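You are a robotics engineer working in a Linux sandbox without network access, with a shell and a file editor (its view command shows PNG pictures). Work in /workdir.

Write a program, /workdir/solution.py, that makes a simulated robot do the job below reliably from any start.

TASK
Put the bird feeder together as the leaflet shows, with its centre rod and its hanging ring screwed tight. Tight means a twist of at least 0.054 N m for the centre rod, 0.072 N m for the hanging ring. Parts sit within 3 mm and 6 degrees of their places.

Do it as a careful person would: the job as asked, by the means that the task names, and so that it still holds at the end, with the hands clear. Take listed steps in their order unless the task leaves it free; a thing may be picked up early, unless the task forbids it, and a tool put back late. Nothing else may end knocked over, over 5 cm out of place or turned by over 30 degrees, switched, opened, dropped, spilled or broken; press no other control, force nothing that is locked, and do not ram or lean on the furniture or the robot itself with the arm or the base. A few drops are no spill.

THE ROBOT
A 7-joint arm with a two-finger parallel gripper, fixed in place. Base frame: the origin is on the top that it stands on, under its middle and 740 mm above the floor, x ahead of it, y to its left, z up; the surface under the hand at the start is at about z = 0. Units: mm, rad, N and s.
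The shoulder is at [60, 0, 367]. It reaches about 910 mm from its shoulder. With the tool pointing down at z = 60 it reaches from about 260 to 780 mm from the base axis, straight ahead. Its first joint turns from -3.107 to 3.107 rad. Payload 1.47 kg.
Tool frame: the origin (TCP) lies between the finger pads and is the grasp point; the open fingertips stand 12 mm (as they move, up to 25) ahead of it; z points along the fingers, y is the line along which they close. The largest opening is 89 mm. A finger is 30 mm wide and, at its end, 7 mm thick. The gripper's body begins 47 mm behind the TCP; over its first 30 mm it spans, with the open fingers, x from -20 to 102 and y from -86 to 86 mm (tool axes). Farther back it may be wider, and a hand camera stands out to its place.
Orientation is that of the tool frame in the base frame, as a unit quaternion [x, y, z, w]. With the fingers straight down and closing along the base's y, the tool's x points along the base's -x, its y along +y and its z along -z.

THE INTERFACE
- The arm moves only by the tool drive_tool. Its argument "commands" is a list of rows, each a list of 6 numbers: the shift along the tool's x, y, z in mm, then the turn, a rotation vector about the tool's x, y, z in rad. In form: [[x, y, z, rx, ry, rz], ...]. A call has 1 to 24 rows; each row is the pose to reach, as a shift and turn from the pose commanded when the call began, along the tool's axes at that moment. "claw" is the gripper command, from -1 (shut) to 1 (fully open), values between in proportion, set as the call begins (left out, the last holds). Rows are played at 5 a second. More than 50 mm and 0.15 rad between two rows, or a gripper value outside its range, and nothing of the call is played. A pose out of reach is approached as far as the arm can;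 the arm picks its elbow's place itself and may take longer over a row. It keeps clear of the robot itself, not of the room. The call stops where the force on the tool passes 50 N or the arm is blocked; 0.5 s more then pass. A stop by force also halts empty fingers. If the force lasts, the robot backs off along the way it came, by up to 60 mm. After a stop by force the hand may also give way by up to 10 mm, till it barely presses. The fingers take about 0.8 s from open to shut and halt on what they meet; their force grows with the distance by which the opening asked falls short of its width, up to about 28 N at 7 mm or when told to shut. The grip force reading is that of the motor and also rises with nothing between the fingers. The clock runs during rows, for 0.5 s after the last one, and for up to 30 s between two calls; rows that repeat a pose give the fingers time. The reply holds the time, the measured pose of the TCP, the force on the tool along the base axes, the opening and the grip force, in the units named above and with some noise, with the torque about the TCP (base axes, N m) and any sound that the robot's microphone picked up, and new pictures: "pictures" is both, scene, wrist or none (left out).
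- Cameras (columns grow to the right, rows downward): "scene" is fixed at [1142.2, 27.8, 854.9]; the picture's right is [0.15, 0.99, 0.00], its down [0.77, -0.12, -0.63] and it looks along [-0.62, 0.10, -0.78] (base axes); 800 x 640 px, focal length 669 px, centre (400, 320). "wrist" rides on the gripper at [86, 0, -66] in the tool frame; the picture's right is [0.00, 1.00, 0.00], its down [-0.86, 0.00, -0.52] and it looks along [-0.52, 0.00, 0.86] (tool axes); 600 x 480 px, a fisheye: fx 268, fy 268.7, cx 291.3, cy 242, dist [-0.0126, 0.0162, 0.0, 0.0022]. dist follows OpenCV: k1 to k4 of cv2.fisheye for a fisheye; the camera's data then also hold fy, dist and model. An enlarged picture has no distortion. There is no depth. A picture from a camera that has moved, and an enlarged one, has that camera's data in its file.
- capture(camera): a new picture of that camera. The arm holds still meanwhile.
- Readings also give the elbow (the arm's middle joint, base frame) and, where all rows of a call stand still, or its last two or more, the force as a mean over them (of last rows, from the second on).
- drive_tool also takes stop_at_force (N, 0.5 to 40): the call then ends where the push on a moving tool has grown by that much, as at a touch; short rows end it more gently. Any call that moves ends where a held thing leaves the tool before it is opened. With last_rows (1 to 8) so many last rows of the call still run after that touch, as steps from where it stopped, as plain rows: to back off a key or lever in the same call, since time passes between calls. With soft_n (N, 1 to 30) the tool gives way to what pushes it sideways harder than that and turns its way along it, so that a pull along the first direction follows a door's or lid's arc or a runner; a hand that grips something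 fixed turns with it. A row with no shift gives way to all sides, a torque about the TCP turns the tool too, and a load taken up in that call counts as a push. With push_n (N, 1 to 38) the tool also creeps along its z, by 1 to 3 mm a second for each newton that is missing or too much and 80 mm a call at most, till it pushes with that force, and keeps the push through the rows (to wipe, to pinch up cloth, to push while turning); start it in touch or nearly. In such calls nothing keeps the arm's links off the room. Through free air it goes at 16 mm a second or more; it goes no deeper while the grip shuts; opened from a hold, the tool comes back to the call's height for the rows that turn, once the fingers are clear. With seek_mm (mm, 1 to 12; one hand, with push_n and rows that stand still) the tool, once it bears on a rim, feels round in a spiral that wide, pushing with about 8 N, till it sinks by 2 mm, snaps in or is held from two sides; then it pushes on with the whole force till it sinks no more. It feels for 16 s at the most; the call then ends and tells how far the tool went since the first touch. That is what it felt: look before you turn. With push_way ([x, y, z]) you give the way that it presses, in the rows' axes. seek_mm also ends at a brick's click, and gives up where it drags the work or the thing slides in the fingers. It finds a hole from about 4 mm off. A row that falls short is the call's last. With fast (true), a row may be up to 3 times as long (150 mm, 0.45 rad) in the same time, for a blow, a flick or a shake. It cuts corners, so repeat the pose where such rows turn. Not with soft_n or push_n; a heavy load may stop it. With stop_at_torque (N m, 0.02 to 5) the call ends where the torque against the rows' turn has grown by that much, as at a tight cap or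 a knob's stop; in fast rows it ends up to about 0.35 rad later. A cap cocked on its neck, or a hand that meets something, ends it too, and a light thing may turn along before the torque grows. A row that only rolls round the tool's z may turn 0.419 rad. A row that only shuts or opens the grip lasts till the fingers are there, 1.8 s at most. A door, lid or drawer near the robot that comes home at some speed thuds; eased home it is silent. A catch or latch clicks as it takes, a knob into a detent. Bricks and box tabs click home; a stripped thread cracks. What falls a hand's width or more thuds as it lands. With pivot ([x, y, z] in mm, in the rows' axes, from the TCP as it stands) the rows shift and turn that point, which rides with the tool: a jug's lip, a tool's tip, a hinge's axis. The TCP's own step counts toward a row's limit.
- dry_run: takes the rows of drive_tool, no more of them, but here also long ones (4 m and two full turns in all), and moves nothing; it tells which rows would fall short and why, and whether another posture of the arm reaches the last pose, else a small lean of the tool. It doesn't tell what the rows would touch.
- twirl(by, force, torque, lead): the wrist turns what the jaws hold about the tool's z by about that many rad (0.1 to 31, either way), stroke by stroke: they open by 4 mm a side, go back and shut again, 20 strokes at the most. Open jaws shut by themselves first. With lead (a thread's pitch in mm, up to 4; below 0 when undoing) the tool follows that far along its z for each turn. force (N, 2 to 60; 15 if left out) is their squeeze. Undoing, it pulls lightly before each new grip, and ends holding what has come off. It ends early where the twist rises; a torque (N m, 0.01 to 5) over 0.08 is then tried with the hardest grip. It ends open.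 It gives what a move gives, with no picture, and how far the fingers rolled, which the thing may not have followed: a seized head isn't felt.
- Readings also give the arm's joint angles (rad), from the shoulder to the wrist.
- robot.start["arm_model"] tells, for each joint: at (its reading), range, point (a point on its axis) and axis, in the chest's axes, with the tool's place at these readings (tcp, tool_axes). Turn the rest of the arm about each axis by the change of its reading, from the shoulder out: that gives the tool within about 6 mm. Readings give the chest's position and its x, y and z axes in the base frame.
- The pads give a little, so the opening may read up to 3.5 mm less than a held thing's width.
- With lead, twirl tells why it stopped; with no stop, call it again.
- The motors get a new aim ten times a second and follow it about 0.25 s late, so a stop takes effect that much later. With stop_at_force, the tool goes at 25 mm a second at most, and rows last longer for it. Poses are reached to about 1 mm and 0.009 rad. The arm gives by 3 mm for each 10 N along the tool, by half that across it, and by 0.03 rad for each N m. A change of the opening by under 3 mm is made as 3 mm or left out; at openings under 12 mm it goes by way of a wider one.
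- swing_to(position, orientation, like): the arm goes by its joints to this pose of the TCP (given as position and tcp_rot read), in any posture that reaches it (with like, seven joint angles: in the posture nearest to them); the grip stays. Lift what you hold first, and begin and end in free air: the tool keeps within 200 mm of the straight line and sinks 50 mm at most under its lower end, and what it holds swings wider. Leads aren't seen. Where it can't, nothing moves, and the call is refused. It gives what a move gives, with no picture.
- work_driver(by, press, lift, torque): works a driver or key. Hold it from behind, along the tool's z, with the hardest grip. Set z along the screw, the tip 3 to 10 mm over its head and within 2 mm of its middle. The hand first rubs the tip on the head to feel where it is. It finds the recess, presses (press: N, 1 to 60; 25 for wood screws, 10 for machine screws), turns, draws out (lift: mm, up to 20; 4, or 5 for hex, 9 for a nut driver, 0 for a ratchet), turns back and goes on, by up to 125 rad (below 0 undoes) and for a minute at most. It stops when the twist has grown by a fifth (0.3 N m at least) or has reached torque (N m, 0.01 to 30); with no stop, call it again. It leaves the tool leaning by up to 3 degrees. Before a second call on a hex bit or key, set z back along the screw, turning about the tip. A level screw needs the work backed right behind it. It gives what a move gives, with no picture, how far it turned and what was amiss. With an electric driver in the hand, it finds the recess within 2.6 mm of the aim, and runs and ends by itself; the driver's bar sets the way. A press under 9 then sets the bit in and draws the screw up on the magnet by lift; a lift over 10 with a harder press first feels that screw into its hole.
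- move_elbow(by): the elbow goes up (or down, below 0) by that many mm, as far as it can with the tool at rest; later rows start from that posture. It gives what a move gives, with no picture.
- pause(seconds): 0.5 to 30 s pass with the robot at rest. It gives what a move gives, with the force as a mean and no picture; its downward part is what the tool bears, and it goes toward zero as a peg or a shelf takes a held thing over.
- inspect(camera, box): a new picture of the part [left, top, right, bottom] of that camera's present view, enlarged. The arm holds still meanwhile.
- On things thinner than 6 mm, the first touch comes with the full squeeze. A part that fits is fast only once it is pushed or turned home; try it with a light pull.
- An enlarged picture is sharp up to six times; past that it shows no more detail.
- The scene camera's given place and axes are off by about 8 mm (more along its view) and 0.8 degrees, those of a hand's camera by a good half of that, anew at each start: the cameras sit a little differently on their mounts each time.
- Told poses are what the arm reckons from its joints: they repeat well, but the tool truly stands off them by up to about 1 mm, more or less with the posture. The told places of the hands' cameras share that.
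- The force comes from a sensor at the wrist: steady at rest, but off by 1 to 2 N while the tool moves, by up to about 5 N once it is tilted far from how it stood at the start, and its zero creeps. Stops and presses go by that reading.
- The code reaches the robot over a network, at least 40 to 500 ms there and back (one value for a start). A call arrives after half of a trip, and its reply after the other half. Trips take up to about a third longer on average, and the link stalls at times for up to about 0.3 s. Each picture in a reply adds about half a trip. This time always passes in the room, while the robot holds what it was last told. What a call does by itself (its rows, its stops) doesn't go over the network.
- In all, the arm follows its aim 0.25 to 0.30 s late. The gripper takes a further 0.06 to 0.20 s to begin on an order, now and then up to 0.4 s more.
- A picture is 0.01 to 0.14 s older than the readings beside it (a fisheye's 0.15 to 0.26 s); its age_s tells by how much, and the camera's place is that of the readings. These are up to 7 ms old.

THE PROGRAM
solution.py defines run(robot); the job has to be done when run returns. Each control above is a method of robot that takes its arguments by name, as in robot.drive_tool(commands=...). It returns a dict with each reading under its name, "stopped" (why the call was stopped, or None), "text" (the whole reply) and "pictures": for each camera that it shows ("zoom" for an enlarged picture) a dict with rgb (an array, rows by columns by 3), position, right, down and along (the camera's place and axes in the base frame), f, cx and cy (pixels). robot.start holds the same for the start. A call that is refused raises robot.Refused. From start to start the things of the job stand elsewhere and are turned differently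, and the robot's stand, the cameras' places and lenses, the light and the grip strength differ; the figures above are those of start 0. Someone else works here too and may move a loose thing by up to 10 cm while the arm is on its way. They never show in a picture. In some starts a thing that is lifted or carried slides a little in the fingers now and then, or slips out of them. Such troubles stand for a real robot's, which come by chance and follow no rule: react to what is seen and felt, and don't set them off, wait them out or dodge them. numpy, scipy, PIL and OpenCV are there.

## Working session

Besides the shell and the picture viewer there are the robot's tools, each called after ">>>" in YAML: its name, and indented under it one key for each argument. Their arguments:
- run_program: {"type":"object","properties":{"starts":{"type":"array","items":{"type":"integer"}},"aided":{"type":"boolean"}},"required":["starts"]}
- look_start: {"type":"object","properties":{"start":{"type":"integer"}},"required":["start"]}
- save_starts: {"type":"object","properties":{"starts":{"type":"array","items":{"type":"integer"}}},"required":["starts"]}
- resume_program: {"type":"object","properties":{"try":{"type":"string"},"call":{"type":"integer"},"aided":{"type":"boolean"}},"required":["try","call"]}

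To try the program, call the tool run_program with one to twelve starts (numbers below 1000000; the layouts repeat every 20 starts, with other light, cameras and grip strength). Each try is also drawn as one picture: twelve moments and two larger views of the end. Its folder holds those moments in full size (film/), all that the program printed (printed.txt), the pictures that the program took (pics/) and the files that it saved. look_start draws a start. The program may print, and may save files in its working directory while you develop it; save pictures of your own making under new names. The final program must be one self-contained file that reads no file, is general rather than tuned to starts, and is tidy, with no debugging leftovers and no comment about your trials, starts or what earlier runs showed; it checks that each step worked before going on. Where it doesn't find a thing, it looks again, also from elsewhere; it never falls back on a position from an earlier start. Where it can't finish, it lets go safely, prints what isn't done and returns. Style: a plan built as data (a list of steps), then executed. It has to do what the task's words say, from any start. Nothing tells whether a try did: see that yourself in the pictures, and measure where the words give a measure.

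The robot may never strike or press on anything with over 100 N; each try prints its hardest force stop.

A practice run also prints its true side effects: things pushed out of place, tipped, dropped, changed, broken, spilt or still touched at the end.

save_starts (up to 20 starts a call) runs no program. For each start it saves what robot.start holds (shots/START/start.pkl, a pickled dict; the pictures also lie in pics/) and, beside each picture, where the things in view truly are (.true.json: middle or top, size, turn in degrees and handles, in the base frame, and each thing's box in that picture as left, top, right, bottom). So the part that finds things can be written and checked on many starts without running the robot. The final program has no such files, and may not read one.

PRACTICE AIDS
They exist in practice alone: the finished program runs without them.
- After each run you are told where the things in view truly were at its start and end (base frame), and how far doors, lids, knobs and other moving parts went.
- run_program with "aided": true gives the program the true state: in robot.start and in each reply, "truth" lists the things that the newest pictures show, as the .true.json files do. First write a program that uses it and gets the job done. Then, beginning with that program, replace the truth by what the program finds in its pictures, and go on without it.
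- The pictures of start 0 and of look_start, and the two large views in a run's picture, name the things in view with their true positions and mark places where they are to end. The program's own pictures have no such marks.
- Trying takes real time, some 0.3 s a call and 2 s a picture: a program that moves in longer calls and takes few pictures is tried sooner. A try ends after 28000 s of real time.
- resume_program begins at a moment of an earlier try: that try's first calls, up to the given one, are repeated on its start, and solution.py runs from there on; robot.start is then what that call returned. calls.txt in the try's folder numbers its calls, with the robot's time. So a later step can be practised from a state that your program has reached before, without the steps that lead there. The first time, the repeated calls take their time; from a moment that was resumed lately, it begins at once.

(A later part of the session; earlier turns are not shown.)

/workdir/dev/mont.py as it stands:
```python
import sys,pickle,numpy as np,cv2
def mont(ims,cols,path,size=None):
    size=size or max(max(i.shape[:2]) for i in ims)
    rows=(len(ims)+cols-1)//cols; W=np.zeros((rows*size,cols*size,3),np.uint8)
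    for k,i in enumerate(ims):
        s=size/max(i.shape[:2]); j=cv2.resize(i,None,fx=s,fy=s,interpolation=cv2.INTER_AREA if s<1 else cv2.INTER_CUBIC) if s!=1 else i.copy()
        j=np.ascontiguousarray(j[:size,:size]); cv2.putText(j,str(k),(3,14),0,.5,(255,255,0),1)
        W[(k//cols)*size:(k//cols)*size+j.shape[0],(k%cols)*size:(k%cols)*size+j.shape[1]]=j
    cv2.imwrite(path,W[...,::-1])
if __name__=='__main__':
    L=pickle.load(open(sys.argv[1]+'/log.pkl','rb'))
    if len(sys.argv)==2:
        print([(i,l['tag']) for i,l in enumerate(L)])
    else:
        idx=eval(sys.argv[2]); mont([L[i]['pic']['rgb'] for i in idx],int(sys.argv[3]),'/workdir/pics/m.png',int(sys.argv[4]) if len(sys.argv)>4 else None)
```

```bash
cd /workdir; cat src/e_sight.py
```

```text
# ---------------------------------------------------------------- finding the things

# Where to look first for the things around the feeder base: in its frame, and how far around.
AROUND_BASE = {"rack": ((220, -90, 0), 90), "tray": ((-260, -20, 0), 90), "leaflet": ((0, 200, 0), 130)}

# How far a fit may be expected to shift and turn a thing.
FLAT = (3, 3, 0.2, 0.001, 0.001, 0.03)
SLIGHT = (1.5, 1.5, 0.5, 0.001, 0.001, 0.012)
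SEATED = (0.6, 0.6, 0.6, 0.008, 0.008, 0.015)
IN_PADS = (1.5, 1.5, 0.3, 0.02, 0.02, 0.02)

# A part counts as seen where the pictures bear out this share of its outline.
SHOWN = 0.6


def kind_of(name):
    return name.split()[0]


def recognise(view):
    """The base, the trays and the leaflet where one picture shows them, or None."""
    def shown(body):
        return support(body, [view], within=2)

    bases = [search(Body(SHAPES["base"], pose(spot)), [view], 60, np.pi / 4, finest=2) for spot in green_spots(view)]
    for base in sorted(bases, key=shown, reverse=True):
        guesses = [{name: search(Body(SHAPES[name], base.pose @ spin(side) @ pose(place)), [view], reach, 0.25, finest=3)
                    for name, (place, reach) in AROUND_BASE.items()} for side in QUARTERS]
        found = max(guesses, key=lambda guess: sum(map(shown, guess.values())))
        dbg("recognise", "%.2f" % shown(base), xyz(base.pose), ["%.2f" % shown(body) for body in found.values()])
        if shown(base) > 0.5 and np.mean([shown(body) for body in found.values()]) > 0.5:
            return dict(found, base=base)
    return None


class Sight:
    """Looks for the things and keeps their places up to date. feeder names the parts that are in place."""

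    def __init__(self, arm, space):
        self.arm, self.space, self.things = arm, space, space.things
        self.feeder = ["base"]

    def viewpoint(self, point, distance, side, pitch, earlier):
        """A free tool pose from which the hand camera faces a point, apart from earlier views."""
        joints, eye, ahead = self.arm.joints, self.arm.mount[:3, 3], self.arm.mount[:3, 2]
        options = itertools.product(np.arange(-2.0, 2.01, 0.25), (-0.3, 0, 0.25, 0.5, 0.75, 1.0), (1.0, 1.3, 1.7))
        screens = [self.things[name] for name in ("leaflet", "stand")]
        for turned, tilt, scale in sorted(options, key=lambda o: abs(o[0] - side) + 1.5 * abs(o[1] - pitch) + 2 * o[2]):
            axes = pointing_down(joints.bearing(point) + turned, tilt)
            tool = pose(point - axes @ (eye + scale * distance * ahead), axes)
            if any(unit(point - view.eye) @ axes @ ahead > np.cos(0.42) for view in earlier):
                continue
            angles = joints.solve(tool)
            if (angles is not None and joints.strain(angles) < 0.25
                    and not any(body.hides(point[None], carry(tool, eye))[0] for body in screens)
                    and self.space.free(tool, angles, WIDEST, 25)):
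                return tool
        raise Trouble("no viewpoint is in reach")

    def views(self, points, distance, margin, sides=(1.0, -1.0), pitch=0.25):
        """Pictures of some points from several sides."""
        views, middle = [], (points.min(0) + points.max(0)) / 2
        for side in sides if self.arm.angles[6] * sides[0] < 0 else sides[::-1]:
            self.space.travel(self.viewpoint(middle, distance, side, pitch, views))
            if self.arm.held:
                self.arm.rest()
            else:
                self.arm.fingers(WIDEST)
            views.append(self.arm.look(points, margin))
        return views

    def covers(self, *names):
        """All that may hide the named things."""
        return self.space.others(*names) + ([self.arm.load] if self.arm.held else [])

    def shows(self, name, body, views):
        """How well the pictures bear out a part's outline and colour, from 0 to 1."""
        colour = colouring(body, views, kind_of(name))[0]
        return support(body, views, self.covers(name)) * min(0.4 + 2 * colour, 1)

    # The first look round

    def sketch(self):
        """Places the base, the trays and the leaflet roughly. As the room isn't known yet, the hand only rises for this."""
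        arm = self.arm
        for height in (420, 490):
            arm.line(raised(arm.tool, max(height - arm.tool[2, 3], 0)), rest=2)
            scene = View(arm.robot.capture(camera="scene")["pictures"]["scene"], covers=[arm.hand])
            found = recognise(scene) or recognise(arm.view(arm.robot.capture(camera="wrist")["pictures"]["wrist"]))
            if found:
                self.things.update(found, room=Body(SHAPES["room"], found["rack"].pose))
                for kind, holders in HOLDERS.items():
                    for number, holder in enumerate(holders, 1):
                        self.things[f"{kind} {number}"] = Body(SHAPES[kind], found["rack"].pose @ holder)
                return scene
        raise Trouble("the feeder base and the trays were not found")

    def calibrate(self):
        """Finds how the hand camera really sits, from pictures of the base all around.

        The base's x is taken away from the robot, so that the panes that are hardest to reach come first.
        """
        base, mount, views, apparent = self.things["base"], self.arm.mount, [], []
        way = -1 if self.arm.angles[6] > 0 else 1
        for side, pitch, reach in ((1.9, 0, 60), (0.7, 0.5, 20), (-0.5, 0, 20), (-1.9, 0, 20)):
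            views += self.views(base.vertices, 230, reach, [way * side], pitch)
            base = at_best_range(search(base, views[-1:], reach, 0.08), views[-1], 18)
            base = refine(base, views[-1:], (5, 5, 5, 0.01, 0.01, 0.03), windows=(2, 1.5, 1, 1))
            dbg("base view %.2f" % support(base, views[-1:]), xyz(base.pose))
            if support(base, views[-1:]) < 0.5:
                raise Trouble("the feeder base is not where it was seen")
            apparent.append(base.pose)
            base = Body(base.shape, level(base.pose))

        def unpack(numbers):
            return mount @ nudge(numbers[:6], (6,) * 3 + (0.01,) * 3), base.pose @ nudge(numbers[6:], (9, 9, 0.15, 0, 0, 0.03))

        def placed(numbers):
            camera, place = unpack(numbers)
            return [view.pose @ inv(view.tool @ camera) @ place for view in views]

        numbers = fit_outlines([(base.shape, view, ()) for view in views], placed, 12, (1.0, 1.5, 1.0, 1.0, 0.8, 0.8), apparent)
        dbg("calibrated", np.array([support(Body(base.shape, at), [view], within=0.9) for at, view in zip(placed(numbers), views)]), xyz(unpack(numbers)[1]))
        if min(support(Body(base.shape, at), [view], within=0.9) for at, view in zip(placed(numbers), views)) < 0.6:
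            raise Trouble("the pictures of the feeder base do not agree")
        self.arm.mount, place = unpack(numbers)
        table = sample(views[1].colours(), views[1].project(base.centre + 108 * around(UP, 60)))
        self.arm.tint = np.median(table, 0) * (1, 1, 0)
        shift = (place - self.things["base"].pose)[:3, 3] * (1, 1, 0)
        for body in self.space.others("base", *FIXED):
            body.pose = shifted(body.pose, shift)
        outward = self.arm.joints.bearing(place[:3, 3])
        self.things["base"].pose = level(place) @ spin(min(QUARTERS, key=lambda side: abs(wrap(heading(place) + side - outward))))

    def survey(self):
        """Finds the base, the trays, the leaflet and the parts."""
        scene = self.sketch()
        self.calibrate()
        for tray in ("rack", "tray"):
            views = self.relocate(tray, 30)
            names = [step.name for step in PLAN[::-1] if (kind_of(step.name) in HOLDERS) == (tray == "rack")]
            lost = [name for name in names if name not in self.things or self.near(name, self.things[name].pose, views)[0] < SHOWN]
            dbg("survey", tray, xyz(self.things[tray].pose), "lost", lost)
            for name in lost:
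                self.things.pop(name, None)
            for name in lost:
                self.spot(name, views, self.things[tray].centre, 230)
        measured = [self.things["base"], *self.space.others("base", "leaflet", *FIXED)]
        register(scene, Body(Group(measured), measured[0].pose), 60)
        self.things["leaflet"] = search(self.things["leaflet"], [scene], 35, 0.08, finest=2)
        self.arm.scene = scene

    # The base and the trays

    def members(self, guide):
        return self.feeder if guide == "base" else [guide]

    def whole(self, guide):
        """The feeder as far as it is built, or a tray, as one body."""
        return Body(Group([self.things[name] for name in self.members(guide)]), self.things[guide].pose)

    def follow(self, guide, views):
        """The pose in which the feeder or a tray appears in pictures, or None if it is not about where it was."""
        body, covers = self.whole(guide), self.covers(*self.members(guide))
        if len(borne_out(body, views, covers)) < 30:
            return body.pose
        seen, shown = refit(body, views, SLIGHT, covers, 6, 0.05)
        dbg("follow", guide, "%.2f" % shown, (xyz(seen.pose) - xyz(body.pose))[:4])
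        if shown < 0.42:
            return None
        self.space.move(guide, seen.pose)
        return seen.pose

    def relocate(self, guide, reach=110.0):
        """Looks for the feeder or a tray from two sides; returns the pictures."""
        for reach in (reach, 130):
            body = self.whole(guide)
            views = self.views(body.vertices, 370, max(reach, 60))
            seen = refine(search(body, views, reach, reach / 300), views, FLAT)
            dbg("relocate", guide, "%.2f" % support(seen, views, within=1.2), xyz(seen.pose))
            if support(seen, views, within=1.2) > 0.5:
                self.space.move(guide, seen.pose)
                return views
        raise Trouble(f"the {guide} was not found")

    # The parts

    def near(self, name, place, views):
        """How well a part shows very near a pose, and the part as it is seen there."""
        body = refine(Body(SHAPES[kind_of(name)], place), views, SEATED, self.covers(name))
        return support(body, views, self.covers(name)), body

    def above(self, name, place, views, reach):
        """The same for a part that may not have sunk all the way down to the pose."""
        lifted = best_of([Body(SHAPES[kind_of(name)], place)], views, self.covers(name), np.outer(np.arange(2, reach), UP), 1.0)
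        down, up = (self.near(name, at, views) for at in (place, lifted.pose))
        dbg("above", name, "%.2f" % down[0], (down[1].pose - place)[:3, 3], "%.2f" % up[0], (up[1].pose - place)[2, 3].round(1))
        return up if up[0] > down[0] + 0.12 else down

    def fit_loose(self, name, body, views, reach):
        """How well a loose part shows, and the part: standing on the floor under it, or else leaning."""
        covers = self.covers(name)
        leaning = lean_into_place(body, views, covers, reach)
        fits = [(self.shows(name, leaning, views) - 0.08, leaning)] if lean(leaning.pose) > 0.06 else []
        for start in (body, leaning):
            if lean(start.pose) < 0.3:
                standing = Body(body.shape, level(start.pose, self.space.floor_at(start.centre)))
                standing = refine(search(standing, views, reach, 0.25, covers), views, FLAT, covers)
                standing.pose = level(standing.pose, self.space.floor_at(standing.centre))
                fits.append((self.shows(name, standing, views), standing))
        best = max(fits, key=score)[1]
        return self.shows(name, best, views), best

    def spot(self, name, views, middle, reach, finds=()):
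        """Searches pictures for a part whose place isn't known; tells whether it was found."""
        kind, bare = kind_of(name), [view.without(self.covers(name)) for view in views]
        best = max([(0, None), *finds], key=score)
        for tilt in KINDS[kind].tilts:
            if best[0] < (0.62 if tilt and kind not in HOLDERS else 0.8):
                for body in hunt(kind, bare, middle * (1, 1, 0) + 3 * UP, reach, rad(tilt)):
                    if best[0] < 0.8:
                        best = max(best, self.fit_loose(name, body, bare, 9), key=score)
        dbg("spot", name, "%.2f" % best[0], best[1] and xyz(best[1].pose))
        if best[0] > 0.5:
            self.things[name] = best[1]
        return best[0] > 0.5

    def find(self, step, place):
        """Looks for a part around a place, then all over the work: in its seat, in a holder or loose."""
        name, kind = step.name, kind_of(step.name)
        middles = sorted((self.things[guide].centre for guide in GUIDES), key=lambda middle: norm(middle - place))
        for middle in (place, *middles):
            middle = middle * (1, 1, 0) + 20 * UP
            views = self.views(middle + 180 * around(UP, 8), 370, 20)
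            for guide in GUIDES:
                if norm(self.things[guide].centre - middle) < 220 and self.follow(guide, views) is None:
                    self.relocate(guide)
            seat = self.things["base"].pose @ step.seat
            turns = np.arange(0, np.pi, 0.2) if kind == "ring" else [0]
            finds = [self.above(name, seat @ spin(angle), views, step.mouth - seat[2, 3]) for angle in turns]
            finds += [self.near(name, self.things["rack"].pose @ holder, views) for holder in HOLDERS.get(kind, ())
                      if self.space.vacant(kind, self.things["rack"].pose @ holder, name)]
            if self.spot(name, views, middle, 210, [find for find in finds if find[0] > SHOWN]):
                return
        raise Trouble("the part was not found")

    def keep(self, name, shown, body, complaint):
        """Notes a part's place if it shows well enough there, and else forgets it."""
        if shown < SHOWN:
            raise Trouble(complaint, self.things.pop(name).centre)
        self.things[name] = body

    def study(self, name):
        """Measures a part that lies or leans, from three sides and close by, starting from several guesses."""
        body, best = self.things[name], (0, None)
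        views = self.views(body.vertices, 220, 25, (1.5, 0.0, -1.5), 0.1)
        length = body.pose[:3, np.ptp(body.shape.vertices, axis=0).argmax()]
        for twist in (0 * UP, np.pi * UP, 0.5 * length, -0.5 * length, np.pi * length, 0.2 * UP, -0.2 * UP):
            if best[0] < 0.86:
                seen = self.fit_loose(name, turned(body, body.centre, twist), views, 8)[1]
                best = max(best, (support(seen, views, self.covers(name)), seen), key=score)
                dbg("study", name, "%.2f" % support(seen, views, self.covers(name)), xyz(seen.pose), seen.centre)
        self.keep(name, *best, "the part is not where it was seen")

    def confirm(self, name):
        """Measures a part from where the hand hovers over it."""
        body = self.things[name]
        views = [self.arm.look(body.vertices, 14)]
        seen, shown = refit(body, views, FLAT, self.covers(name), 5, 0.06)
        dbg("confirm", name, "%.2f" % shown, (xyz(seen.pose) - xyz(body.pose))[:4])
        self.keep(name, shown, seen, "the part is not where it was seen")

    def check(self, name, guide, seat, reach):
        """Looks whether a part that was let go stands at a pose in the guide's frame, or above it."""
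        views = [self.arm.look(self.things[name].vertices, 20), self.arm.look(self.whole(guide).vertices, 10)]
        frame = self.follow(guide, views)
        if frame is None:
            views = self.relocate(guide)
            frame = self.things[guide].pose
        shown, seen = self.above(name, frame @ seat, views, reach)
        seen.pose = self.things[guide].pose @ inv(frame) @ seen.pose
        self.keep(name, shown, seen, "the part does not show in its place")

    def side_view(self, guide, frame):
        """The fixed camera's view of the part in the fingers, set right by the feeder or the tray under it."""
        points = self.arm.load.vertices
        under = guide and Body(self.whole(guide).shape, frame)
        if under:
            points = np.r_[points, under.vertices[norm((under.vertices - points.mean(0))[:, :2], axis=1) < 110]]
        view = self.arm.watch(points, 15)
        if under:
            register(view, under, 6, self.covers(*self.members(guide)))
            dbg("side view %.2f" % support(under, [view], self.covers(*self.members(guide))), carry(inv(view.pose), under.centre) - carry(inv(self.arm.scene.pose), under.centre), 1000 * turn_of(inv(view.pose) @ self.arm.scene.pose))
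        view.slack = 0.7 if under else 2.0
        return view

    def measure_load(self, views, grip):
        """Measures how the part sits in the fingers, where it may have slid or rolled; tells whether it shows there."""
        load, covers = self.arm.load, self.space.others()
        pads = pose(carry(load.pose, grip.point), self.arm.tool[:3, :3] @ turn((np.pi / 2, 0, 0)))
        for reach, swing in ((8, 0.2), (25, 1.2)):
            rivals = [search(load, views, reach, swing, covers, pads, 0.7), load]
            for k, axis in itertools.product((0, 1), np.eye(3)):
                pivot, axis = carry(rivals[k].pose, grip.point), rivals[k].pose[:3, :3] @ axis
                if abs(axis @ pads[:3, 2]) < 0.3:
                    rolls = [turned(rivals[k], pivot, angle * axis) for angle in grid(swing, 0.025)]
                    rivals[k] = best_of(rolls, views, covers, np.zeros((1, 3)), 1.0)
            rivals += [Body(load.shape, raised(load.pose, slide)) for slide in either(4, 8, 12)]
            seen, shown = best_fit(load, rivals, views, IN_PADS, covers, pads)
            if shown > 0.7:
                break
        dbg("load %.2f" % shown, (inv(pads) @ seen.pose @ inv(load.pose) @ pads)[:3, 3], np.degrees(turn_of(inv(pads) @ seen.pose @ inv(load.pose) @ pads)), ["%.2f/%d" % (support(seen, [view], covers), len(borne_out(seen, [view], covers))) for view in views])
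        if shown > 0.5:
            self.arm.held = Body(load.shape, inv(self.arm.tool) @ seen.pose)
        return shown > 0.5

    def review(self):
        """Looks at the finished feeder from three sides; names the parts that do not show in their places."""
        views = self.views(self.whole("base").vertices, 330, 15, (1.7, 0.0, -1.7), 0.5)
        if self.follow("base", views) is None:
            return list(self.feeder)
        hits = {name: borne_out(self.things[name], views, self.covers(name), 1.5) for name in self.feeder}
        dbg("review", {name: (len(hit), round(hit.mean(), 2) if len(hit) else 0) for name, hit in hits.items()})
        return [name for name, hit in hits.items() if len(hit) > 30 and hit.mean() < 0.3]
```

```bash
cd /workdir; cat src/c_vision.py
```

```text
# ---------------------------------------------------------------- seeing

class View:
    """A picture with the pose of its camera (x right, y down, z ahead).

    tint is the table's colour in it; slack tells by how much its place may be off against the other pictures'.
    """

    def __init__(self, picture, tool=None, mount=None, covers=(), tint=(-0.08, 0.08, 0)):
        self.rgb, self.tint, self.slack = picture["rgb"], tint, 0.0
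        self.focal = np.array([picture["f"], picture.get("fy", picture["f"])])
        self.middle = np.array([picture["cx"], picture["cy"]])
        self.bend = picture.get("dist") if picture.get("model") == "fisheye" else None
        self.size = np.array(self.rgb.shape[1::-1])
        self.tool, self.covers = tool, list(covers)
        self.pose = told_pose(picture) if tool is None else tool @ mount
        self.tones = np.sqrt(self.rgb.astype(np.float32) + 4) * 16
        self.tones *= 170 / np.percentile(self.tones, 75)
        self.cache = {}
        self.open = self.inside(np.dstack(np.meshgrid(*map(np.arange, self.size)))).astype(np.float32)

    @property
    def eye(self):
        return self.pose[:3, 3]

    def pixels(self, local):
        """Picture places of points given in the camera's frame."""
        if self.bend is None:
            flat = local[..., :2] / np.maximum(local[..., 2:], 1e-3)
        else:
            out = norm(local[..., :2], axis=-1, keepdims=True) + 1e-9
            angle = np.arctan2(out, local[..., 2:])
            flat = local[..., :2] / out * angle * np.polyval([*self.bend[::-1], 1], angle ** 2)
        return self.middle + self.focal * flat

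    def project(self, points):
        return self.pixels((points - self.eye) @ self.pose[:3, :3])

    def inside(self, pixels, margin=4):
        within = ((pixels > margin) & (pixels < self.size - 1 - margin)).all(-1)
        if self.bend is not None:
            within &= norm(pixels - self.middle, axis=-1) < 1.07 * self.focal[0] - margin
        return within

    def scale(self, point):
        """Pixels to a millimetre at a point."""
        offset = point - self.eye
        return self.focal[0] / max(norm(offset) if self.bend is not None else offset @ self.pose[:3, 2], 1.0)

    def blurred(self, sigma):
        sigma = round(max(sigma, 0.8), 1)
        if sigma not in self.cache:
            self.cache[sigma] = cv2.GaussianBlur(self.tones, (0, 0), sigma)
        return self.cache[sigma]

    def colours(self):
        """Red and blue against green, and the brightness against the picture's, as logarithms."""
        logs = np.log(cv2.GaussianBlur(self.rgb.astype(np.float32), (0, 0), 1.0) + 6)
        green = logs[..., 1:2]
        return np.concatenate([logs[..., [0, 2]] - green, green - np.percentile(green, 65)], -1)

    def likeness(self, kind):
        """From 0 to 1, how much each pixel has the colour of a kind of part."""
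        if kind not in self.cache:
            middle, spread = COLOURS[kind]
            self.cache[kind] = np.exp(-0.5 * (((self.colours() - self.tint - middle) / spread) ** 2).sum(-1)).astype(np.float32)
        return self.cache[kind]

    def without(self, bodies):
        """A copy in which a search passes over the bodies."""
        view = copy.copy(self)
        view.open = self.open.copy()
        for body in (*self.covers, *bodies):
            for solid in body.shape.solids:
                local = carry(inv(self.pose) @ body.pose, solid.points)
                local = local[local[:, 2] > 0.3 * norm(local, axis=1)]
                if len(local) > 2 and solid.vertices[:, 2].max() > body.shape.floor:
                    hull = cv2.convexHull(self.pixels(local).round().astype(np.int32))
                    cv2.fillConvexPoly(view.open, hull, 0)
                    cv2.polylines(view.open, [hull], True, 0, 2)
        return view

    def sees(self, points, covers=()):
        seen = self.inside(self.project(points))
        for body in (*self.covers, *covers):
            if not body.shape.clear and seen.any():
                seen[seen] = ~body.hides(points[seen], self.eye)
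        return seen


def told_pose(picture):
    u, _, v = np.linalg.svd(np.array([picture["right"], picture["down"], picture["along"]]).T)
    return pose(picture["position"], u @ v)


def sample(image, pixels):
    """The image's values at any array of picture places."""
    flat = np.clip(pixels, -1e4, 1e4).reshape(-1, 2).astype(np.float32)
    grid = np.resize(flat, (len(flat) // 2048 + 1, 2048, 2))
    values = cv2.remap(image, grid, None, cv2.INTER_LINEAR, borderMode=cv2.BORDER_REPLICATE)
    return values.reshape(grid.shape[0] * 2048, -1)[:len(flat)].reshape(*pixels.shape[:-1], -1)


def visible_edges(body, view, covers, spacing=6.0):
    """The body's edge points that the view shows, so many pixels apart or more, with their normals in the picture."""
    eye, step = carry(inv(body.pose), view.eye), max(spacing / view.scale(body.centre), 0.8)
    points, ways = body.shape.outline(eye, step)
    shown = ~body.shape.hides(points, eye)
    points, ways = carry(body.pose, points[shown]), ways[shown] @ body.pose[:3, :3].T
    course = (view.project(points + 0.1 * step * ways) - view.project(points)) / 0.1
    shares = np.minimum(norm(course, axis=1) / spacing, 1) * view.sees(points, covers)
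    kept = np.diff(np.cumsum(shares).round(), prepend=0) > 0
    return points[kept], unit(course[kept])[:, ::-1] * (-1, 1)


@dataclass
class Match:
    """Edge points of a body and where one view shows edges next to them."""
    points: np.ndarray
    normals: np.ndarray
    pixels: np.ndarray
    weights: np.ndarray
    scale: float

    def misses(self, view, points):
        return ((view.project(points) - self.pixels) * self.normals).sum(-1) / self.scale


def match_edges(body, view, covers, window):
    points, normals = visible_edges(body, view, covers)
    scale = view.scale(body.centre)
    if not len(points):
        return Match(points, normals, normals, np.zeros(0), scale)
    pixels, reach = view.project(points), max(window * scale, 1.5)
    steps = np.arange(-reach - 1, reach + 1.01, 0.5)
    across = pixels[:, None] + steps[:, None] * normals[:, None]
    course = (normals[:, ::-1] * (1, -1))[:, None]
    profile = np.mean([sample(view.blurred(0.8), across + k * course) for k in (-2, 0, 2)], 0)
    slope, steps = norm(profile[:, 2:] - profile[:, :-2], axis=2), steps[1:-1]
    peaks = (slope[:, 1:-1] >= slope[:, 2:]) & (slope[:, 1:-1] >= slope[:, :-2])
    merit = peaks * np.sqrt(slope[:, 1:-1]) * np.exp(-0.85 * (steps[1:-1] / reach) ** 2)
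    best, rows = merit.argmax(1) + 1, np.arange(len(points))
    before, top, after = (slope[rows, best + k] for k in (-1, 0, 1))
    offset = steps[best] + np.clip(0.25 * (before - after) / np.minimum(before - 2 * top + after, -1e-6), -0.3, 0.3)
    weights = np.clip((top - 1.8) / 4, 0, 1) * (merit.max(1) > 0)
    return Match(points, normals, pixels + offset[:, None] * normals, weights, scale)


def edge_hits(body, view, covers, within=0.6):
    """For each visible point of the body's outline, whether the picture has an edge there; and its normal."""
    match = match_edges(body, view, covers, 2 * within + view.slack)
    near = abs(match.misses(view, match.points)) < max(within, 0.8 / match.scale) + view.slack / 2
    return np.minimum(2 * match.weights, 1) * near, match.normals


def borne_out(body, views, covers=(), within=0.6):
    return np.concatenate([edge_hits(body, view, covers, within)[0] for view in views])


def evidence(body, view, covers):
    """The outline's points that a picture bears out, less the others. Many that run the same way count as a few."""
    hits, normals = edge_hits(body, view, covers)
    return ((2 * hits - 1) * np.minimum(14 / (abs(normals @ normals.T) > 0.97).sum(1), 1)).sum()


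def support(body, views, covers=(), within=0.6):
    """The share of the body's visible outline that the pictures bear out."""
    hits = borne_out(body, views, covers, within)
    return hits.sum() / max(len(hits), 25)


def fit_outlines(sightings, placed, size, windows, first=None):
    """Fits some numbers, each expected near 0 with a spread of 1, to edges in pictures.

    sightings holds (shape, view, covers); placed(numbers) gives the pose of each shape.
    first holds the poses at which edges are sought the first time, if other than these.
    """
    change = np.zeros(size)
    for window in windows:
        poses, first = first or placed(change), None
        matches = [match_edges(Body(shape, at), view, covers, window) for (shape, view, covers), at in zip(sightings, poses)]
        points = [carry(inv(at), match.points) for at, match in zip(poses, matches)]
        trust = np.concatenate([match.weights * min(1.0, 40 / (len(match.points) + 1)) for match in matches]) / 0.2 ** 2
        if len(trust) < 6:
            break

        def misses(numbers):
            return np.concatenate([match.misses(view, carry(at, local)) for match, (_, view, _), at, local
                                   in zip(matches, sightings, placed(numbers), points)])

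        for _ in range(4):
            miss = misses(change)
            slopes = np.array([(misses(change + 1e-3 * step) - miss) / 1e-3 for step in np.eye(size)]).T
            weights = trust / (1 + (miss / max(0.35 * window, np.median(abs(miss)))) ** 2)
            change -= np.linalg.solve(slopes.T * weights @ slopes + np.eye(size), slopes.T @ (weights * miss) + change)
    return change


def nudge(numbers, freedom):
    change = numbers * np.array(freedom, float)
    return pose(change[:3], change[3:])


def refine(body, views, freedom, covers=(), axes=None, windows=(1.6, 1.1, 0.8, 0.6)):
    """The body, moved to fit the pictures.

    freedom holds the expected errors in three shifts and three turns along axes;
    these are the base frame's, at the body's middle, if left out.
    """
    axes = pose(body.centre) if axes is None else axes

    def moved(numbers):
        return axes @ nudge(numbers[:6], freedom) @ inv(axes) @ body.pose

    def placed(numbers):
        at = moved(numbers)
        return [shifted(at, view.slack * view.pose[:3, :2] @ numbers[6:]) for view in views]

    return Body(body.shape, moved(fit_outlines([(body.shape, view, covers) for view in views], placed, 8, windows)))


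def best_fit(body, rivals, views, freedom, covers, axes=None):
    """The body as fitted where it is, and its support. A rival place wins if it fits clearly better, and worse in no view."""
    fits = [refine(start, views, freedom, covers, axes) for start in (body, *rivals)]
    merits = np.array([[evidence(fit, view, covers) for view in views] for fit in fits])
    gains = merits - merits[0]
    margins = gains.sum(1) + 2 * np.minimum(gains, 0).sum(1) - 12
    dbg("merits", merits.round(0).tolist(), np.array([norm(fit.vertices - fits[0].vertices, axis=1).max() for fit in fits[1:]]).round(1)) if len(rivals) > 1 and margins.max() > -4 else 0
    best = fits[margins.argmax() if margins.max() > 0 else 0]
    return best, support(best, views, covers)


def refit(body, views, freedom, covers, reach, swing):
    return best_fit(body, [search(body, views, reach, swing, covers, finest=0.7)], views, freedom, covers)


def contrasts(body, views, covers, shifts, step):
    """For each shift of the body and each point of its outline, how strongly the picture changes across it."""
    columns = [np.zeros((len(shifts), 1))]
    for view in views:
        reach = max(0.6 * step * view.scale(body.centre), 1.2)
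        points, normals = visible_edges(body, view, covers, max(7.0, 2 * reach))
        if len(points):
            pixels, image = view.project(points + shifts[:, None]), view.blurred(0.45 * reach)
            change = norm(sample(image, pixels + reach * normals) - sample(image, pixels - reach * normals), axis=2)
            columns.append(change / (change + 14) * sample(view.open, pixels)[..., 0])
    return np.hstack(columns)


def turned(body, pivot, rotation):
    return Body(body.shape, pose(pivot, rotation) @ pose(-pivot) @ body.pose)


def best_of(bodies, views, covers, shifts, step):
    """Of some bodies, each tried at some shifts, the one whose outline shows best."""
    best = -np.inf, None
    for body in bodies:
        merits = (contrasts(body, views, covers, shifts, step) - 0.25).sum(1)
        best = max(best, (merits.max(), Body(body.shape, shifted(body.pose, shifts[merits.argmax()]))), key=score)
    return best[1]


def grid(reach, step):
    count = int(np.ceil(reach / step - 1e-6))
    return np.arange(-count, count + 1) * step


def plane_grid(reach, step):
    x, y = np.meshgrid(grid(reach[0], step), grid(reach[1], step))
    return np.stack([x, y, 0 * x], -1)


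def search(body, views, reach, swing=0.0, covers=(), axes=None, finest=1.0):
    """Slides and turns the body in the x-y plane of axes to where its outline shows best."""
    axes = pose(body.centre) if axes is None else axes
    pivot, step = carry(inv(body.pose), axes[:3, 3]), max(finest, reach / 10, body.shape.radius * swing / 24)
    while True:
        turns = [turned(body, carry(body.pose, pivot), angle * axes[:3, 2]) for angle in grid(swing, 1.5 * step / body.shape.radius)]
        body = best_of(turns, views, covers, plane_grid((reach, reach), step).reshape(-1, 3) @ axes[:3, :3].T, step)
        if step <= finest:
            return body
        reach, swing = 1.5 * step, min(swing, 2 * step / body.shape.radius)
        step = max(finest, step / 2.5)


def at_best_range(body, view, reach):
    """Moves the body toward the camera or away from it, to where its outline has the size that the picture shows."""
    sight = unit(body.centre - view.eye)
    bodies = [Body(body.shape, shifted(body.pose, length * sight)) for length in grid(reach, 1.5)]
    return search(best_of(bodies, [view], (), plane_grid((5, 5), 1.0).reshape(-1, 3), 1.0), [view], 2, 0.03, finest=0.7)


def register(view, body, reach, covers=()):
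    """Corrects the pose of a picture that is up to reach off, so that it shows a body where that is."""
    axes, pixel = pose(body.centre, view.pose[:3, :3]), max(1 / view.scale(body.centre), 0.5)
    seen = search(body, [view], reach, reach / 1000, covers, axes, 1.4 * pixel)
    freedom = reach * np.array([1, 1, 1, 0.002, 0.002, 0.002])
    seen = refine(seen, [view], freedom, covers, axes, pixel * np.array([4, 4, 3, 3, 2, 2, 1.5]))
    view.pose = body.pose @ inv(seen.pose) @ view.pose


def green_spots(view):
    """Where on the table a picture shows the largest green patches."""
    points = plane_grid((700, 900), 6.0) + (400, 0, 14)
    green, pixels = np.clip((view.tint - view.colours())[..., :2].min(-1) / 0.15, 0, 1), view.project(points)
    green = cv2.GaussianBlur(sample(green.astype(np.float32), pixels)[..., 0] * view.inside(pixels), (0, 0), 7.5)
    for _ in range(3):
        spot = points.reshape(-1, 3)[green.argmax()]
        green[norm(points - spot, axis=2) < 130] = 0
        yield spot * (1, 1, 0)


def colouring(body, views, kind, shifts=np.zeros((1, 3))):
    """For each shift of the body, how much its inside has the colour of its kind in every picture."""
    points = carry(body.pose, body.shape.core) + shifts[:, None]
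    shares = [sample(view.likeness(kind) * view.open, view.project(points))[..., 0].mean(1) for view in views]
    return np.mean(shares, 0)


def resting(kind, tilt, yaw, place):
    """A loose part tipped about its x axis, with its middle over a place on which it rests."""
    body = Body(SHAPES[kind], spin(yaw) @ pose(rotation=(tilt, 0, 0)))
    body.pose = shifted(body.pose, place - (*body.centre[:2], body.vertices[:, 2].min()))
    return body


def hunt(kind, views, middle, reach, tilt):
    """The likeliest places of a loose part within reach of a point."""
    shape, step = SHAPES[kind], 4.0
    shifts, finds = plane_grid((reach, reach), step).reshape(-1, 3), []
    period = 2 * np.pi if tilt else 2 * np.pi / len(KINDS[kind].turns)
    for yaw in np.arange(0, period, min(1.6 * step / shape.radius, 0.5)):
        body = resting(kind, tilt, yaw, middle)
        colour = 0.15 + colouring(body, views, kind, shifts)
        near = np.argsort(-colour)[:len(shifts) // (1 if kind in ("pane", "rod") else 12)]
        scores = colour[near] * contrasts(body, views, (), shifts[near], step).mean(1) ** 2
        finds += [(scores[k], Body(shape, shifted(body.pose, shifts[near[k]]))) for k in np.argsort(-scores)[:6]]
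    chosen = []
    for _, body in sorted(finds, key=score, reverse=True):
        if len(chosen) < 3 and not any(alike(body, other) for other in chosen):
            chosen.append(body)
    return chosen


def alike(a, b):
    return norm(a.centre - b.centre) < 0.5 * a.shape.radius and a.pose[:3, 2] @ b.pose[:3, 2] > 0.7


def lean_into_place(body, views, covers, reach):
    """Fits a part that may lie in any way: it is turned about one axis after another, and slid all ways each time."""
    for step, swing in ((reach / 4, 0.3), (reach / 7, 0.15), (0.7, 0.06)):
        shifts = np.array(list(itertools.product(grid(4 * step, step), repeat=3)))
        for axis in (UP, *around(UP, 4)[:2] @ turn((0, 0, heading(body.pose))).T):
            turns = [turned(body, body.centre, angle * axis) for angle in grid(swing, 1.3 * step / body.shape.radius)]
            body = best_of(turns, views, covers, shifts[shifts[:, 2] >= min(-2 * step - body.vertices[:, 2].min(), 0)], step)
    return refine(body, views, (1.5, 1.5, 1.5, 0.04, 0.04, 0.04), covers, windows=(1.2, 0.9, 0.7, 0.6))
```

```bash
cd /workdir; cat src/g_job.py src/z_run.py
```

```text
# ---------------------------------------------------------------- the job

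ATTEMPTS = 24
TOUCH = 8.0
PITCH = 1.0

# While screwing, the hand aims this much too low: its push keeps the base from turning along.
PRESS = 3.0

# Where a part that has landed on a rim is tried next.
POKES = [np.eye(4), spin(0.014), spin(-0.014),
         *(pose(way) for way in 0.9 * around(UP, 4)), *(pose(way) for way in 1.8 * around(UP, 8))]

# A thread is turned to an ample multiple of its least twist; if the fingers slip before, the lesser one will do.
AMPLE, ENOUGH = 1.75, 1.35


class Job:
    def __init__(self, robot):
        self.arm = Arm(robot)
        self.space = Space(self.arm)
        self.things = self.space.things
        self.sight = Sight(self.arm, self.space)
        self.planner = Planner(self.space)
        self.move, self.misses, self.tight = None, 0, set()

    @property
    def grip(self):
        """The grip as the part now sits in the fingers."""
        return replace(self.move.grip, tool=inv(self.arm.held.pose))

    def withdraw(self):
        """Draws the hand, and what it holds, out from among the things."""
        arm = self.arm
        for _ in range(8):
            if self.space.hand_clear(arm.tool, arm.opening, 4):
                return
            arm.line(raised(arm.tool, 25) if arm.held else backed(arm.tool, 25), 5, stop_at_force=15)

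    # Taking and letting go

    def hover(self, name, part, grip):
        """Goes to where the open fingers point at a part; part is its pose, turned to suit the grip."""
        self.things[name].pose = part
        if abs(self.arm.opening - grip.opening) > 3:
            self.arm.fingers(grip.opening)
        self.space.travel(backed(part @ grip.tool, HOVER))
        self.arm.rest()

    def reach(self, name, grip):
        arm, tool = self.arm, self.things[name].pose @ grip.tool
        arm.line(backed(tool, 40), rest=0)
        if not arm.line(tool, 4, stop_at_force=7) and apart(arm.tool, tool) > 2.5:
            self.back_off(grip, "the fingers met something on their way")

    def clamp(self, name, grip):
        self.arm.fingers(KINDS[kind_of(name)].shut)
        dbg("gap", self.arm.opening, self.arm.force)
        if not -min(3.8, 0.6 * grip.width) < self.arm.opening - grip.width < 2.5:
            self.back_off(grip, "the fingers did not close on the part")

    def back_off(self, grip, complaint=None):
        """Opens the fingers and draws them back; with a complaint, that grip is trusted less from now on."""
        arm, tool = self.arm, self.arm.tool
        if arm.opening < grip.opening - 3:
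            arm.fingers(grip.opening)
        arm.line(backed(tool, 25), 8, rest=0)
        arm.line(backed(tool, HOVER), rest=3)
        if complaint:
            self.planner.failed.append(tool)
            raise Trouble(complaint)

    def pick(self, step):
        """Takes the part, or else a spare one of its kind, and lifts it clear."""
        arm, name, things = self.arm, step.name, self.things
        if lean(things[name].pose) > 0.06:
            self.sight.study(name)
        self.move = move = self.planner.choose(step)
        if move is None:
            spares = [other for other in things if kind_of(other) == kind_of(name) and other not in self.sight.feeder]
            things.update(zip(spares, np.roll([things[other] for other in spares], 1)))
            raise Trouble("no grip is in reach")
        dbg("plan", name, "final" if move.place.final else move.place.guide, "grip", KINDS[kind_of(name)].grips.index(move.grip), xyz(move.start @ move.grip.tool)[:4])
        self.hover(name, move.start, move.grip)
        self.sight.confirm(name)
        if apart(things[name].pose, move.start) > 5:
            return
        lift = self.planner.lift(name)
        self.reach(name, move.grip)
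        self.clamp(name, move.grip)
        arm.held = Body(things[name].shape, inv(arm.tool) @ things.pop(name).pose)
        arm.held.pose[1, 3] = inv(move.grip.tool)[1, 3]
        if not arm.line(shifted(arm.tool, lift), 5, stop_at_force=14):
            raise Trouble("the part catches on something")

    # Putting

    def aim(self, step):
        """Brings the part over its place and measures both; returns the pose that it is to end in."""
        arm = self.arm
        for _ in range(4):
            place, seat = self.move.place, self.move.seat
            goal = self.planner.frame(place) @ seat
            tool = goal @ inv(arm.held.pose)
            self.space.travel(raised(tool, place.entry + 20))
            arm.rest()
            close = arm.look(np.r_[arm.load.vertices, raised(goal, place.entry)[:3, 3] + 30 * around(UP, 6)], 10)
            frame = self.planner.frame(place)
            if place.guide:
                frame = self.sight.follow(place.guide, [close, arm.look(self.sight.whole(place.guide).vertices, 10)])
            if frame is None:
                self.sight.relocate(place.guide)
                self.replan(step)
                continue
            if not self.sight.measure_load([close, self.sight.side_view(place.guide, frame)], self.move.grip):
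                arm.fingers(0)
                raise Trouble("the part does not show in the fingers")
            goal = frame @ seat
            if distance(goal @ inv(arm.held.pose), tool) < 8:
                return goal
            self.replan(step)
        raise Trouble("the part and its place do not keep still")

    def replan(self, step, direct=True):
        """Plans anew for the part as it now sits in the fingers."""
        move = self.planner.choose(step, self.grip, direct)
        dbg("replan", move and (move.place.final, move.place.guide))
        if move is None:
            raise Trouble("no place is in reach with this grip")
        self.move = move

    def lower(self, goal, place, depth):
        """Lowers the part into its place.

        It feels for the seat by as much as depth. Where it lands on a rim, it is lifted off and tried a little aside.
        """
        arm, height, pokes = self.arm, place.entry + 3, list(POKES)
        while pokes:
            tried = goal @ pokes.pop(0)
            tool = tried @ inv(arm.held.pose)
            arm.line(raised(tool, height), 6)
            arm.line(raised(tool, -depth), 1.5, rest=0, stop_at_force=TOUCH)
            before, height = height, (arm.load.pose - goal)[2, 3]
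            dbg("lower", (arm.load.pose - goal)[:3, 3], arm.force)
            if height < -5:
                raise Trouble("nothing bears the part in its place")
            if height < place.play:
                return
            if height < before - 7 and len(pokes) < len(POKES) - 1:
                goal, pokes = tried, POKES[1:]
            height += 2.5
        raise Trouble("the part does not go in")

    def put(self, step):
        """Sets the part in its place, lets go and looks at it. After repeated misses it is set aside for a new grip."""
        arm, name = self.arm, step.name
        self.misses += 1
        if self.misses > 6:
            raise Trouble("the part was set down", self.set_down(name))
        if self.misses == 4:
            self.replan(step, direct=False)
        goal = self.aim(step)
        place, seat = self.move.place, self.move.seat
        self.lower(goal, place, 0 if place.drop or KINDS[kind_of(name)].shut else 8)
        if place.final and step.thread:
            seat = seat @ spin(-self.start_thread(name))
        self.things[name], arm.held, self.misses = arm.load, None, 0
        self.back_off(self.move.grip)
        if place.guide:
            self.sight.check(name, place.guide, raised(seat, -place.drop), place.entry + place.drop + 4)
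        else:
            self.sight.study(name)

    def set_down(self, name):
        """Lowers the part onto a free spot just as it is held, and lets go; returns where that was."""
        arm, bearing = self.arm, self.arm.joints.bearing
        for spot in (place.seat[:3, 3] for place in self.planner.spots(name, 0, [0])):
            tool = spin(bearing(spot) - bearing(arm.tool[:3, 3])) @ arm.tool
            load = Body(arm.held.shape, tool @ arm.held.pose)
            tool = shifted(tool, spot + 15 * UP - (*load.centre[:2], load.vertices[:, 2].min()))
            angles = arm.joints.solve(tool)
            if angles is not None and self.space.free(tool, angles, self.move.grip.opening, 3):
                self.space.travel(raised(tool, 40))
                arm.line(raised(tool, -45), 2, stop_at_force=TOUCH)
                arm.held, self.misses = None, 0
                self.back_off(self.move.grip)
                return spot
        raise Trouble("there is no room to set the part down")

    # Screwing

    def start_thread(self, name):
        """Gives a part on its thread a first turn, as far as its grip allows; returns the angle."""
        arm, grip = self.arm, self.grip
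        start = arm.aim @ arm.held.pose
        poses = [raised(start @ spin(-angle), -0.5 - PITCH * angle / (2 * np.pi)) for angle in np.arange(0, 1.5, 0.1)]
        poses = poses[:1] + list(itertools.takewhile(lambda part: self.planner.effort(name, part, grip, UP) < 4, poses[1:]))
        arm.path([part @ grip.tool for part in poses], stop_at_force=12)
        dbg("start thread", len(poses), arm.force, arm.moment, arm.stopped)
        return heading(inv(arm.load.pose) @ start)

    def stroke(self, step, position, zero):
        """Turns to the end of the wrist's way, and on by small steps if the part resists; tells whether it is tight."""
        arm, twists = self.arm, []
        arm.roll(max(np.pi / 2 - arm.joints.wrist_turn(arm.aim), 0), position, 0.3, stop_at_torque=0.08)
        dbg("stroke", arm.tool[:3, 3] - position, arm.force, round(arm.moment[2] - zero, 3), "STOP" if arm.stopped else "")
        if not arm.stopped and arm.moment[2] - zero < 0.6 * step.twist:
            return False
        for _ in range(8):
            arm.roll(0.1, position, 0.3)
            twists.append(arm.moment[2] - zero)
            if sum(twist > AMPLE * step.twist for twist in twists) == 2:
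                break
        dbg("twists", np.array(twists) * 1000)
        return np.mean(sorted(twists)[-3:]) > ENOUGH * step.twist

    def on_axis(self, name):
        """A part's pose in the base's frame, set upright on the centre line."""
        local = inv(self.things["base"].pose) @ self.things[name].pose
        return pose(local[2, 3] * UP, (0, 0, heading(local)))

    def screw(self, step):
        """Screws a part home that stands on its thread, half a turn to each grip."""
        arm, name, part, base = self.arm, step.name, self.things[step.name], self.things["base"]
        grip, wrist_turn = KINDS[kind_of(name)].grips[0], arm.joints.wrist_turn
        around_it = replace(grip, width=2 * norm(part.shape.vertices[:, :2], axis=1).max())
        self.hover(name, self.planner.cheapest(name, base.pose @ self.on_axis(name), grip, UP)[1], grip)
        self.sight.check(name, "base", self.on_axis(name), 6)
        part = self.things[name]
        part.pose = base.pose @ self.on_axis(name)
        self.reach(name, grip)
        for _ in range(2 * step.thread + 10):
            zero, start, position = arm.moment[2], wrist_turn(arm.aim), (part.pose @ grip.tool)[:3, 3]
            self.clamp(name, grip)
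            tight = self.stroke(step, position - PRESS * UP, zero)
            angle = wrist_turn(arm.aim) - start
            sunk = min(PITCH * angle / (2 * np.pi), (part.pose - step.seat)[2, 3])
            part.pose = raised(part.pose @ spin(-angle), -sunk)
            if tight:
                dbg("tight with", (part.pose - step.seat)[2, 3].round(2), "mm left")
                self.back_off(around_it)
                self.sight.check(name, "base", level(self.on_axis(name), step.seat[2, 3]), step.thread + 2)
                if (self.things[name].pose - step.seat)[2, 3] > 2.6:
                    raise Trouble("the part is tight but not down")
                return self.tight.add(name)
            arm.fingers(around_it.opening)
            arm.roll(-np.pi * (wrist_turn(arm.aim) > 0.9), position - sunk * UP, 0.39)
        self.back_off(around_it, "the part does not get tight")

    # The steps

    def is_home(self, step):
        """Whether the part stands in its seat, or on its thread."""
        miss = inv(self.things["base"].pose @ step.seat) @ self.things[step.name].pose
        if step.thread:
            return norm(miss[:2, 3]) < 6 and lean(miss) < 0.2 and miss[2, 3] < step.thread + 3
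        return norm(miss[:3, 3]) < 2.6 and lean(miss) < 0.07

    def survey(self):
        for _ in range(3):
            try:
                return self.sight.survey()
            except Trouble as trouble:
                print(f"looking round: {trouble}")
        raise Trouble("the things of the job were not found")

    def fit(self, step):
        """Does whatever the part needs next, until it is in its place."""
        name = step.name
        clue = self.things["rack" if kind_of(name) in HOLDERS else "tray"].centre
        for _ in range(ATTEMPTS):
            try:
                self.withdraw()
                if self.arm.held:
                    self.put(step)
                elif name not in self.things:
                    self.sight.find(step, clue)
                elif not self.is_home(step):
                    self.pick(step)
                elif step.thread and name not in self.tight:
                    self.screw(step)
                else:
                    seat = level(self.on_axis(name), step.seat[2, 3]) if step.thread else step.seat
                    self.things[name].pose = self.things["base"].pose @ seat
                    return self.sight.feeder.append(name)
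            except Trouble as trouble:
                print(f"{name}: {trouble}")
                clue = clue if trouble.place is None else trouble.place
        raise Trouble(f"the {name} could not be fitted")

    def leave(self, name):
        """Sets down what is still in the fingers and lifts the hand clear."""
        arm = self.arm
        try:
            self.withdraw()
            if arm.held:
                self.set_down(name)
        except Trouble as trouble:
            print(f"leaving: {trouble}")
        arm.line(raised(arm.tool, max(300 - arm.tool[2, 3], 0)), 5, stop_at_force=15)


def run(robot):
    job = Job(robot)
    undone = [step.name for step in PLAN]
    try:
        job.survey()
        for step in PLAN:
            job.fit(step)
            undone.remove(step.name)
        undone = job.sight.review()
    except (Trouble, robot.Refused) as trouble:
        print(f"stopped: {trouble}")
        job.leave(undone[0] if undone else None)
    print(f"not done: {', '.join(undone)}" if undone else "the feeder is complete")
```

```bash
cd /workdir; ls runs | tail -15; head -40 runs/022_start11/dbg.log | cut -c1-220; cat dev/v.py; cat dev/tools.py
```

```text
020_start3
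020_start5
020_start6
020_start8
020_start9
021_start2
022_start10
022_start11
022_start12
022_start13
022_start14
022_start16
022_start17
022_start18
022_start19
#5 p2 base view 0.71 [552.4   55.01  -8.85  41.27   0.04]
#8 p3 base view 0.84 [555.68  64.85  -7.25  41.44   0.33]
#11 p4 base view 0.84 [560.76  62.63  -8.15  41.29   0.09]
#14 p5 base view 0.76 [563.55  54.57  -8.37  41.26   0.09]
#14 p5 calibrated [0.8  0.88 0.88 0.81] [557.72  57.19  -0.21  42.27   0.  ]
#20 p7 relocate rack 0.68 [431.17 254.5    0.17 135.34   0.1 ]
#20 p7 survey rack [431.17 254.5    0.   135.34   0.  ] lost ['perch 3', 'perch 2', 'pane 4', 'pane 1', 'rod 1']
#20 p7 spot perch 3 0.62 [176.5  135.69   2.23 136.16  10.53]
#20 p7 spot perch 2 0.15 [335.88 195.27   4.   133.97   0.  ]
#20 p7 spot pane 4 0.54 [279.     0.37  11.26 139.72  32.27]
#20 p7 spot pane 1 0.48 [302.04 448.79  30.12  45.37  95.38]
#20 p7 spot rod 1 0.42 [527.96 288.38  35.39  26.16  21.08]
#26 p9 relocate tray 0.81 [ 703.53 -157.57    0.14  135.4     0.05]
#26 p9 survey tray [ 703.53 -157.57    0.    135.4     0.  ] lost ['ring', 'washer', 'roof', 'frame', 'cone']
#26 p9 spot ring 0.51 [ 691.82 -287.9     4.    137.12    0.  ]
#26 p9 spot washer 0.71 [ 849.64 -230.2     0.67   -3.44   22.44]
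#26 p9 spot roof 0.50 [ 630.4  -171.54    4.      2.28    0.  ]
#26 p9 spot frame 0.74 [ 805.3  -140.52    4.     45.5     0.  ]
#26 p9 spot cone 0.70 [714.9  -44.42   4.    -2.82   0.  ]
#26 p9 !! == survey call 26 real 385
#32 p11 follow rack 0.54 [0.64 0.84 0.24 0.09]
#32 p11 above rod 1 0.00 [0. 0. 0.] 0.00 2.0
#32 p11 spot rod 1 0.81 [291.63 390.42   4.26 135.43   0.66]
#32 p11 plan rod 1 final grip 0 [292.72 391.73 152.11  60.43]
#36 p12 confirm rod 1 0.93 [ 0.86 -0.34 -0.02  0.47]
#39 p12 gap 9.7 [0.2 0.2 0.1]
#46 p14 follow base 0.88 [-0.28  0.09 -0.18 -0.01]
#47 p15 side view 0.93 [-0.39 -0.07  4.3 ] [-0.38  3.02  4.62]
#47 p15 load 0.83 [-0.22  0.16  0.51] [-0.12  0.   -0.63] ['0.74/152', '0.98/81']
#49 p15 lower [0.2  0.5  0.05] [-0.6 -0.1  0.4]
#50 p15 start thread 15 [ 0.1  0.  -0.1] [0.07 0.02 0.02] None
#55 p17 follow base 0.87 [ 0.    0.54 -0.11  0.08]
#55 p17 above rod 1 0.90 [ 0.08 -0.07 -0.11] 0.91 1.3
#60 p19 follow base 0.91 [-0.17 -0.4  -0.03  0.05]
#60 p19 above rod 1 0.93 [0.05 0.04 0.18] 0.94 1.6
#63 p19 gap 10.0 [ 0.  -0.2  0.1]
#64 p19 stroke [0.63 0.18 2.68] [-0.9 -0.1  5.2] 0.01 
#67 p19 gap 10.0 [ 2.3  0.1 -0.3]
#68 p19 stroke [ 0.23 -0.12  1.73] [1.1 0.5 3.5] 0.01 
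#71 p19 gap 10.0 [ 1.2  0.  -0.3]
from tools import *
# v.py run idx,idx,.. [raw]  : logged pictures with the model (as known when taken) drawn in
L=load(sys.argv[1]); ims=[]; raw=len(sys.argv)>3 and 'r' in sys.argv[3]; nxt=len(sys.argv)>3 and 'n' in sys.argv[3]
for i in eval('['+sys.argv[2]+']'):
    l=L['views'][i]; v=logview(l); src=L['views'][i+1] if nxt and i+1<len(L['views']) else (dict(things=L['things']) if nxt else l)
    B=[b for n,b in bodies(src).items() if n not in('stand','mast','leaflet')]
    if l['held']: B.append(Body(SHAPES[l['held'][0]],l.get('at',l['tool'])@l['held'][1]))
    im=cv2.resize(v.rgb,(600,600*v.size[1]//v.size[0])); im=(255*(im/255.)**.75).astype(np.uint8); k=600/v.size[0]
    if not raw:
        for j,b in enumerate(B):
            P=visible_edges(b,v,[o for o in B if o is not b],5)[0]
            for u in (v.project(P)+.5)*k-.5: cv2.circle(im,tuple((u*16).astype(int).tolist()),12,(255,0,255) if not(l['held'] and b is B[-1]) else (0,255,255),-1,16,4)
    cv2.putText(im,'%d #%d'%(i,l['call']),(5,20),0,.6,(255,255,0),2); ims.append(im)
show(ims,int(sys.argv[4]) if len(sys.argv)>4 else 3)
import sys,pickle,glob,json; sys.path.insert(0,'/workdir/dev')
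import numpy as np
np.set_printoptions(precision=2,suppress=True,linewidth=200)
for f in sorted(glob.glob('/workdir/src/*.py')): exec(compile(open(f).read(),f,'exec'),globals())
from mont import mont
M0=np.array([[0,1,0],[-.8557,0,-.5175],[-.5175,0,.8557]]).T; m0=np.array([86,0,-66.])
def overlay(view,bodies,covers=(),crop=True,size=600,pad=15,gamma=1):
    U=[view.project(visible_edges(b,view,covers,3)[0]) for b in bodies]; A=np.vstack(U)
    lo,hi=np.zeros(2,int),view.size
    if crop and len(A): lo=np.maximum(A.min(0)-pad,0).astype(int); hi=np.minimum(A.max(0)+pad,view.size).astype(int)
    im=view.rgb[lo[1]:hi[1],lo[0]:hi[0]]; k=size/max(im.shape[:2]); im=cv2.resize(im,None,fx=k,fy=k,interpolation=cv2.INTER_CUBIC)
    if gamma!=1: im=(255*(im/255.)**gamma).astype(np.uint8)
    for j,V in enumerate(U):
        for u in (V-lo+.5)*k-.5: cv2.circle(im,tuple((u*16).astype(int).tolist()),11,[(255,0,255),(0,255,255),(255,255,0)][j%3],-1,16,4)
    return im
def oldview(l,cal=pickle.load(open('/workdir/dev/cal0.pkl','rb'))):
    if l['camera']=='scene': return View(l['pic'])
    T=told_pose(l['pic'])[:3,:3]@M0.T
    return View(l['pic'],pose(l['pic']['position']-T@m0-[1.2,-1.2,0],T),pose(m0+cal[3:],turn(cal[:3])@M0))
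def start(s): return pickle.load(open(f'/workdir/shots/{s}/start.pkl','rb'))
def truth(s): return json.load(open(f'/workdir/shots/{s}/pics/000_scene.true.json'))['things']
def show(ims,cols=3,size=None): mont(ims,min(cols,len(ims)),'/workdir/pics/m.png',size)
def xyz(T): return np.r_[T[:3,3],np.degrees(heading(T)),np.degrees(lean(T))]
def load(run):
    L=pickle.load(open(f'/workdir/runs/{run}/log.pkl','rb')); return L
def logview(l,mount=None):
    v=View(l['pic'],l['tool'],l['mount'] if mount is None else mount,[Body(hand_shape(round(l['opening']),False),l['tool'])] if l['tool'] is not None else [],l.get('tint',(-.08,.08,0)))
    if l['tool'] is None and l.get('scene') is not None: v.pose=l['scene']; v.covers=[Body(hand_shape(round(l['opening'])),l['at'])]
    return v
def bodies(l): return {n:Body(SHAPES[n.split()[0]],p) for n,p in l['things'].items()}
class FakeRobot:
    def __init__(s,n): s.start=start(n)
def fake(n,things=None,mount=None,tool=None):
    arm=Arm(FakeRobot(n)); sp=Space(arm)
    if things: sp.things.update({k:Body(SHAPES[k.split()[0]],p.copy()) for k,p in things.items()})
    if mount is not None: arm.mount=mount
    if tool is not None: arm.tool=tool; arm.angles=arm.joints.solve(tool)
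    return arm,sp
def dbg(*a): print(*a)
```

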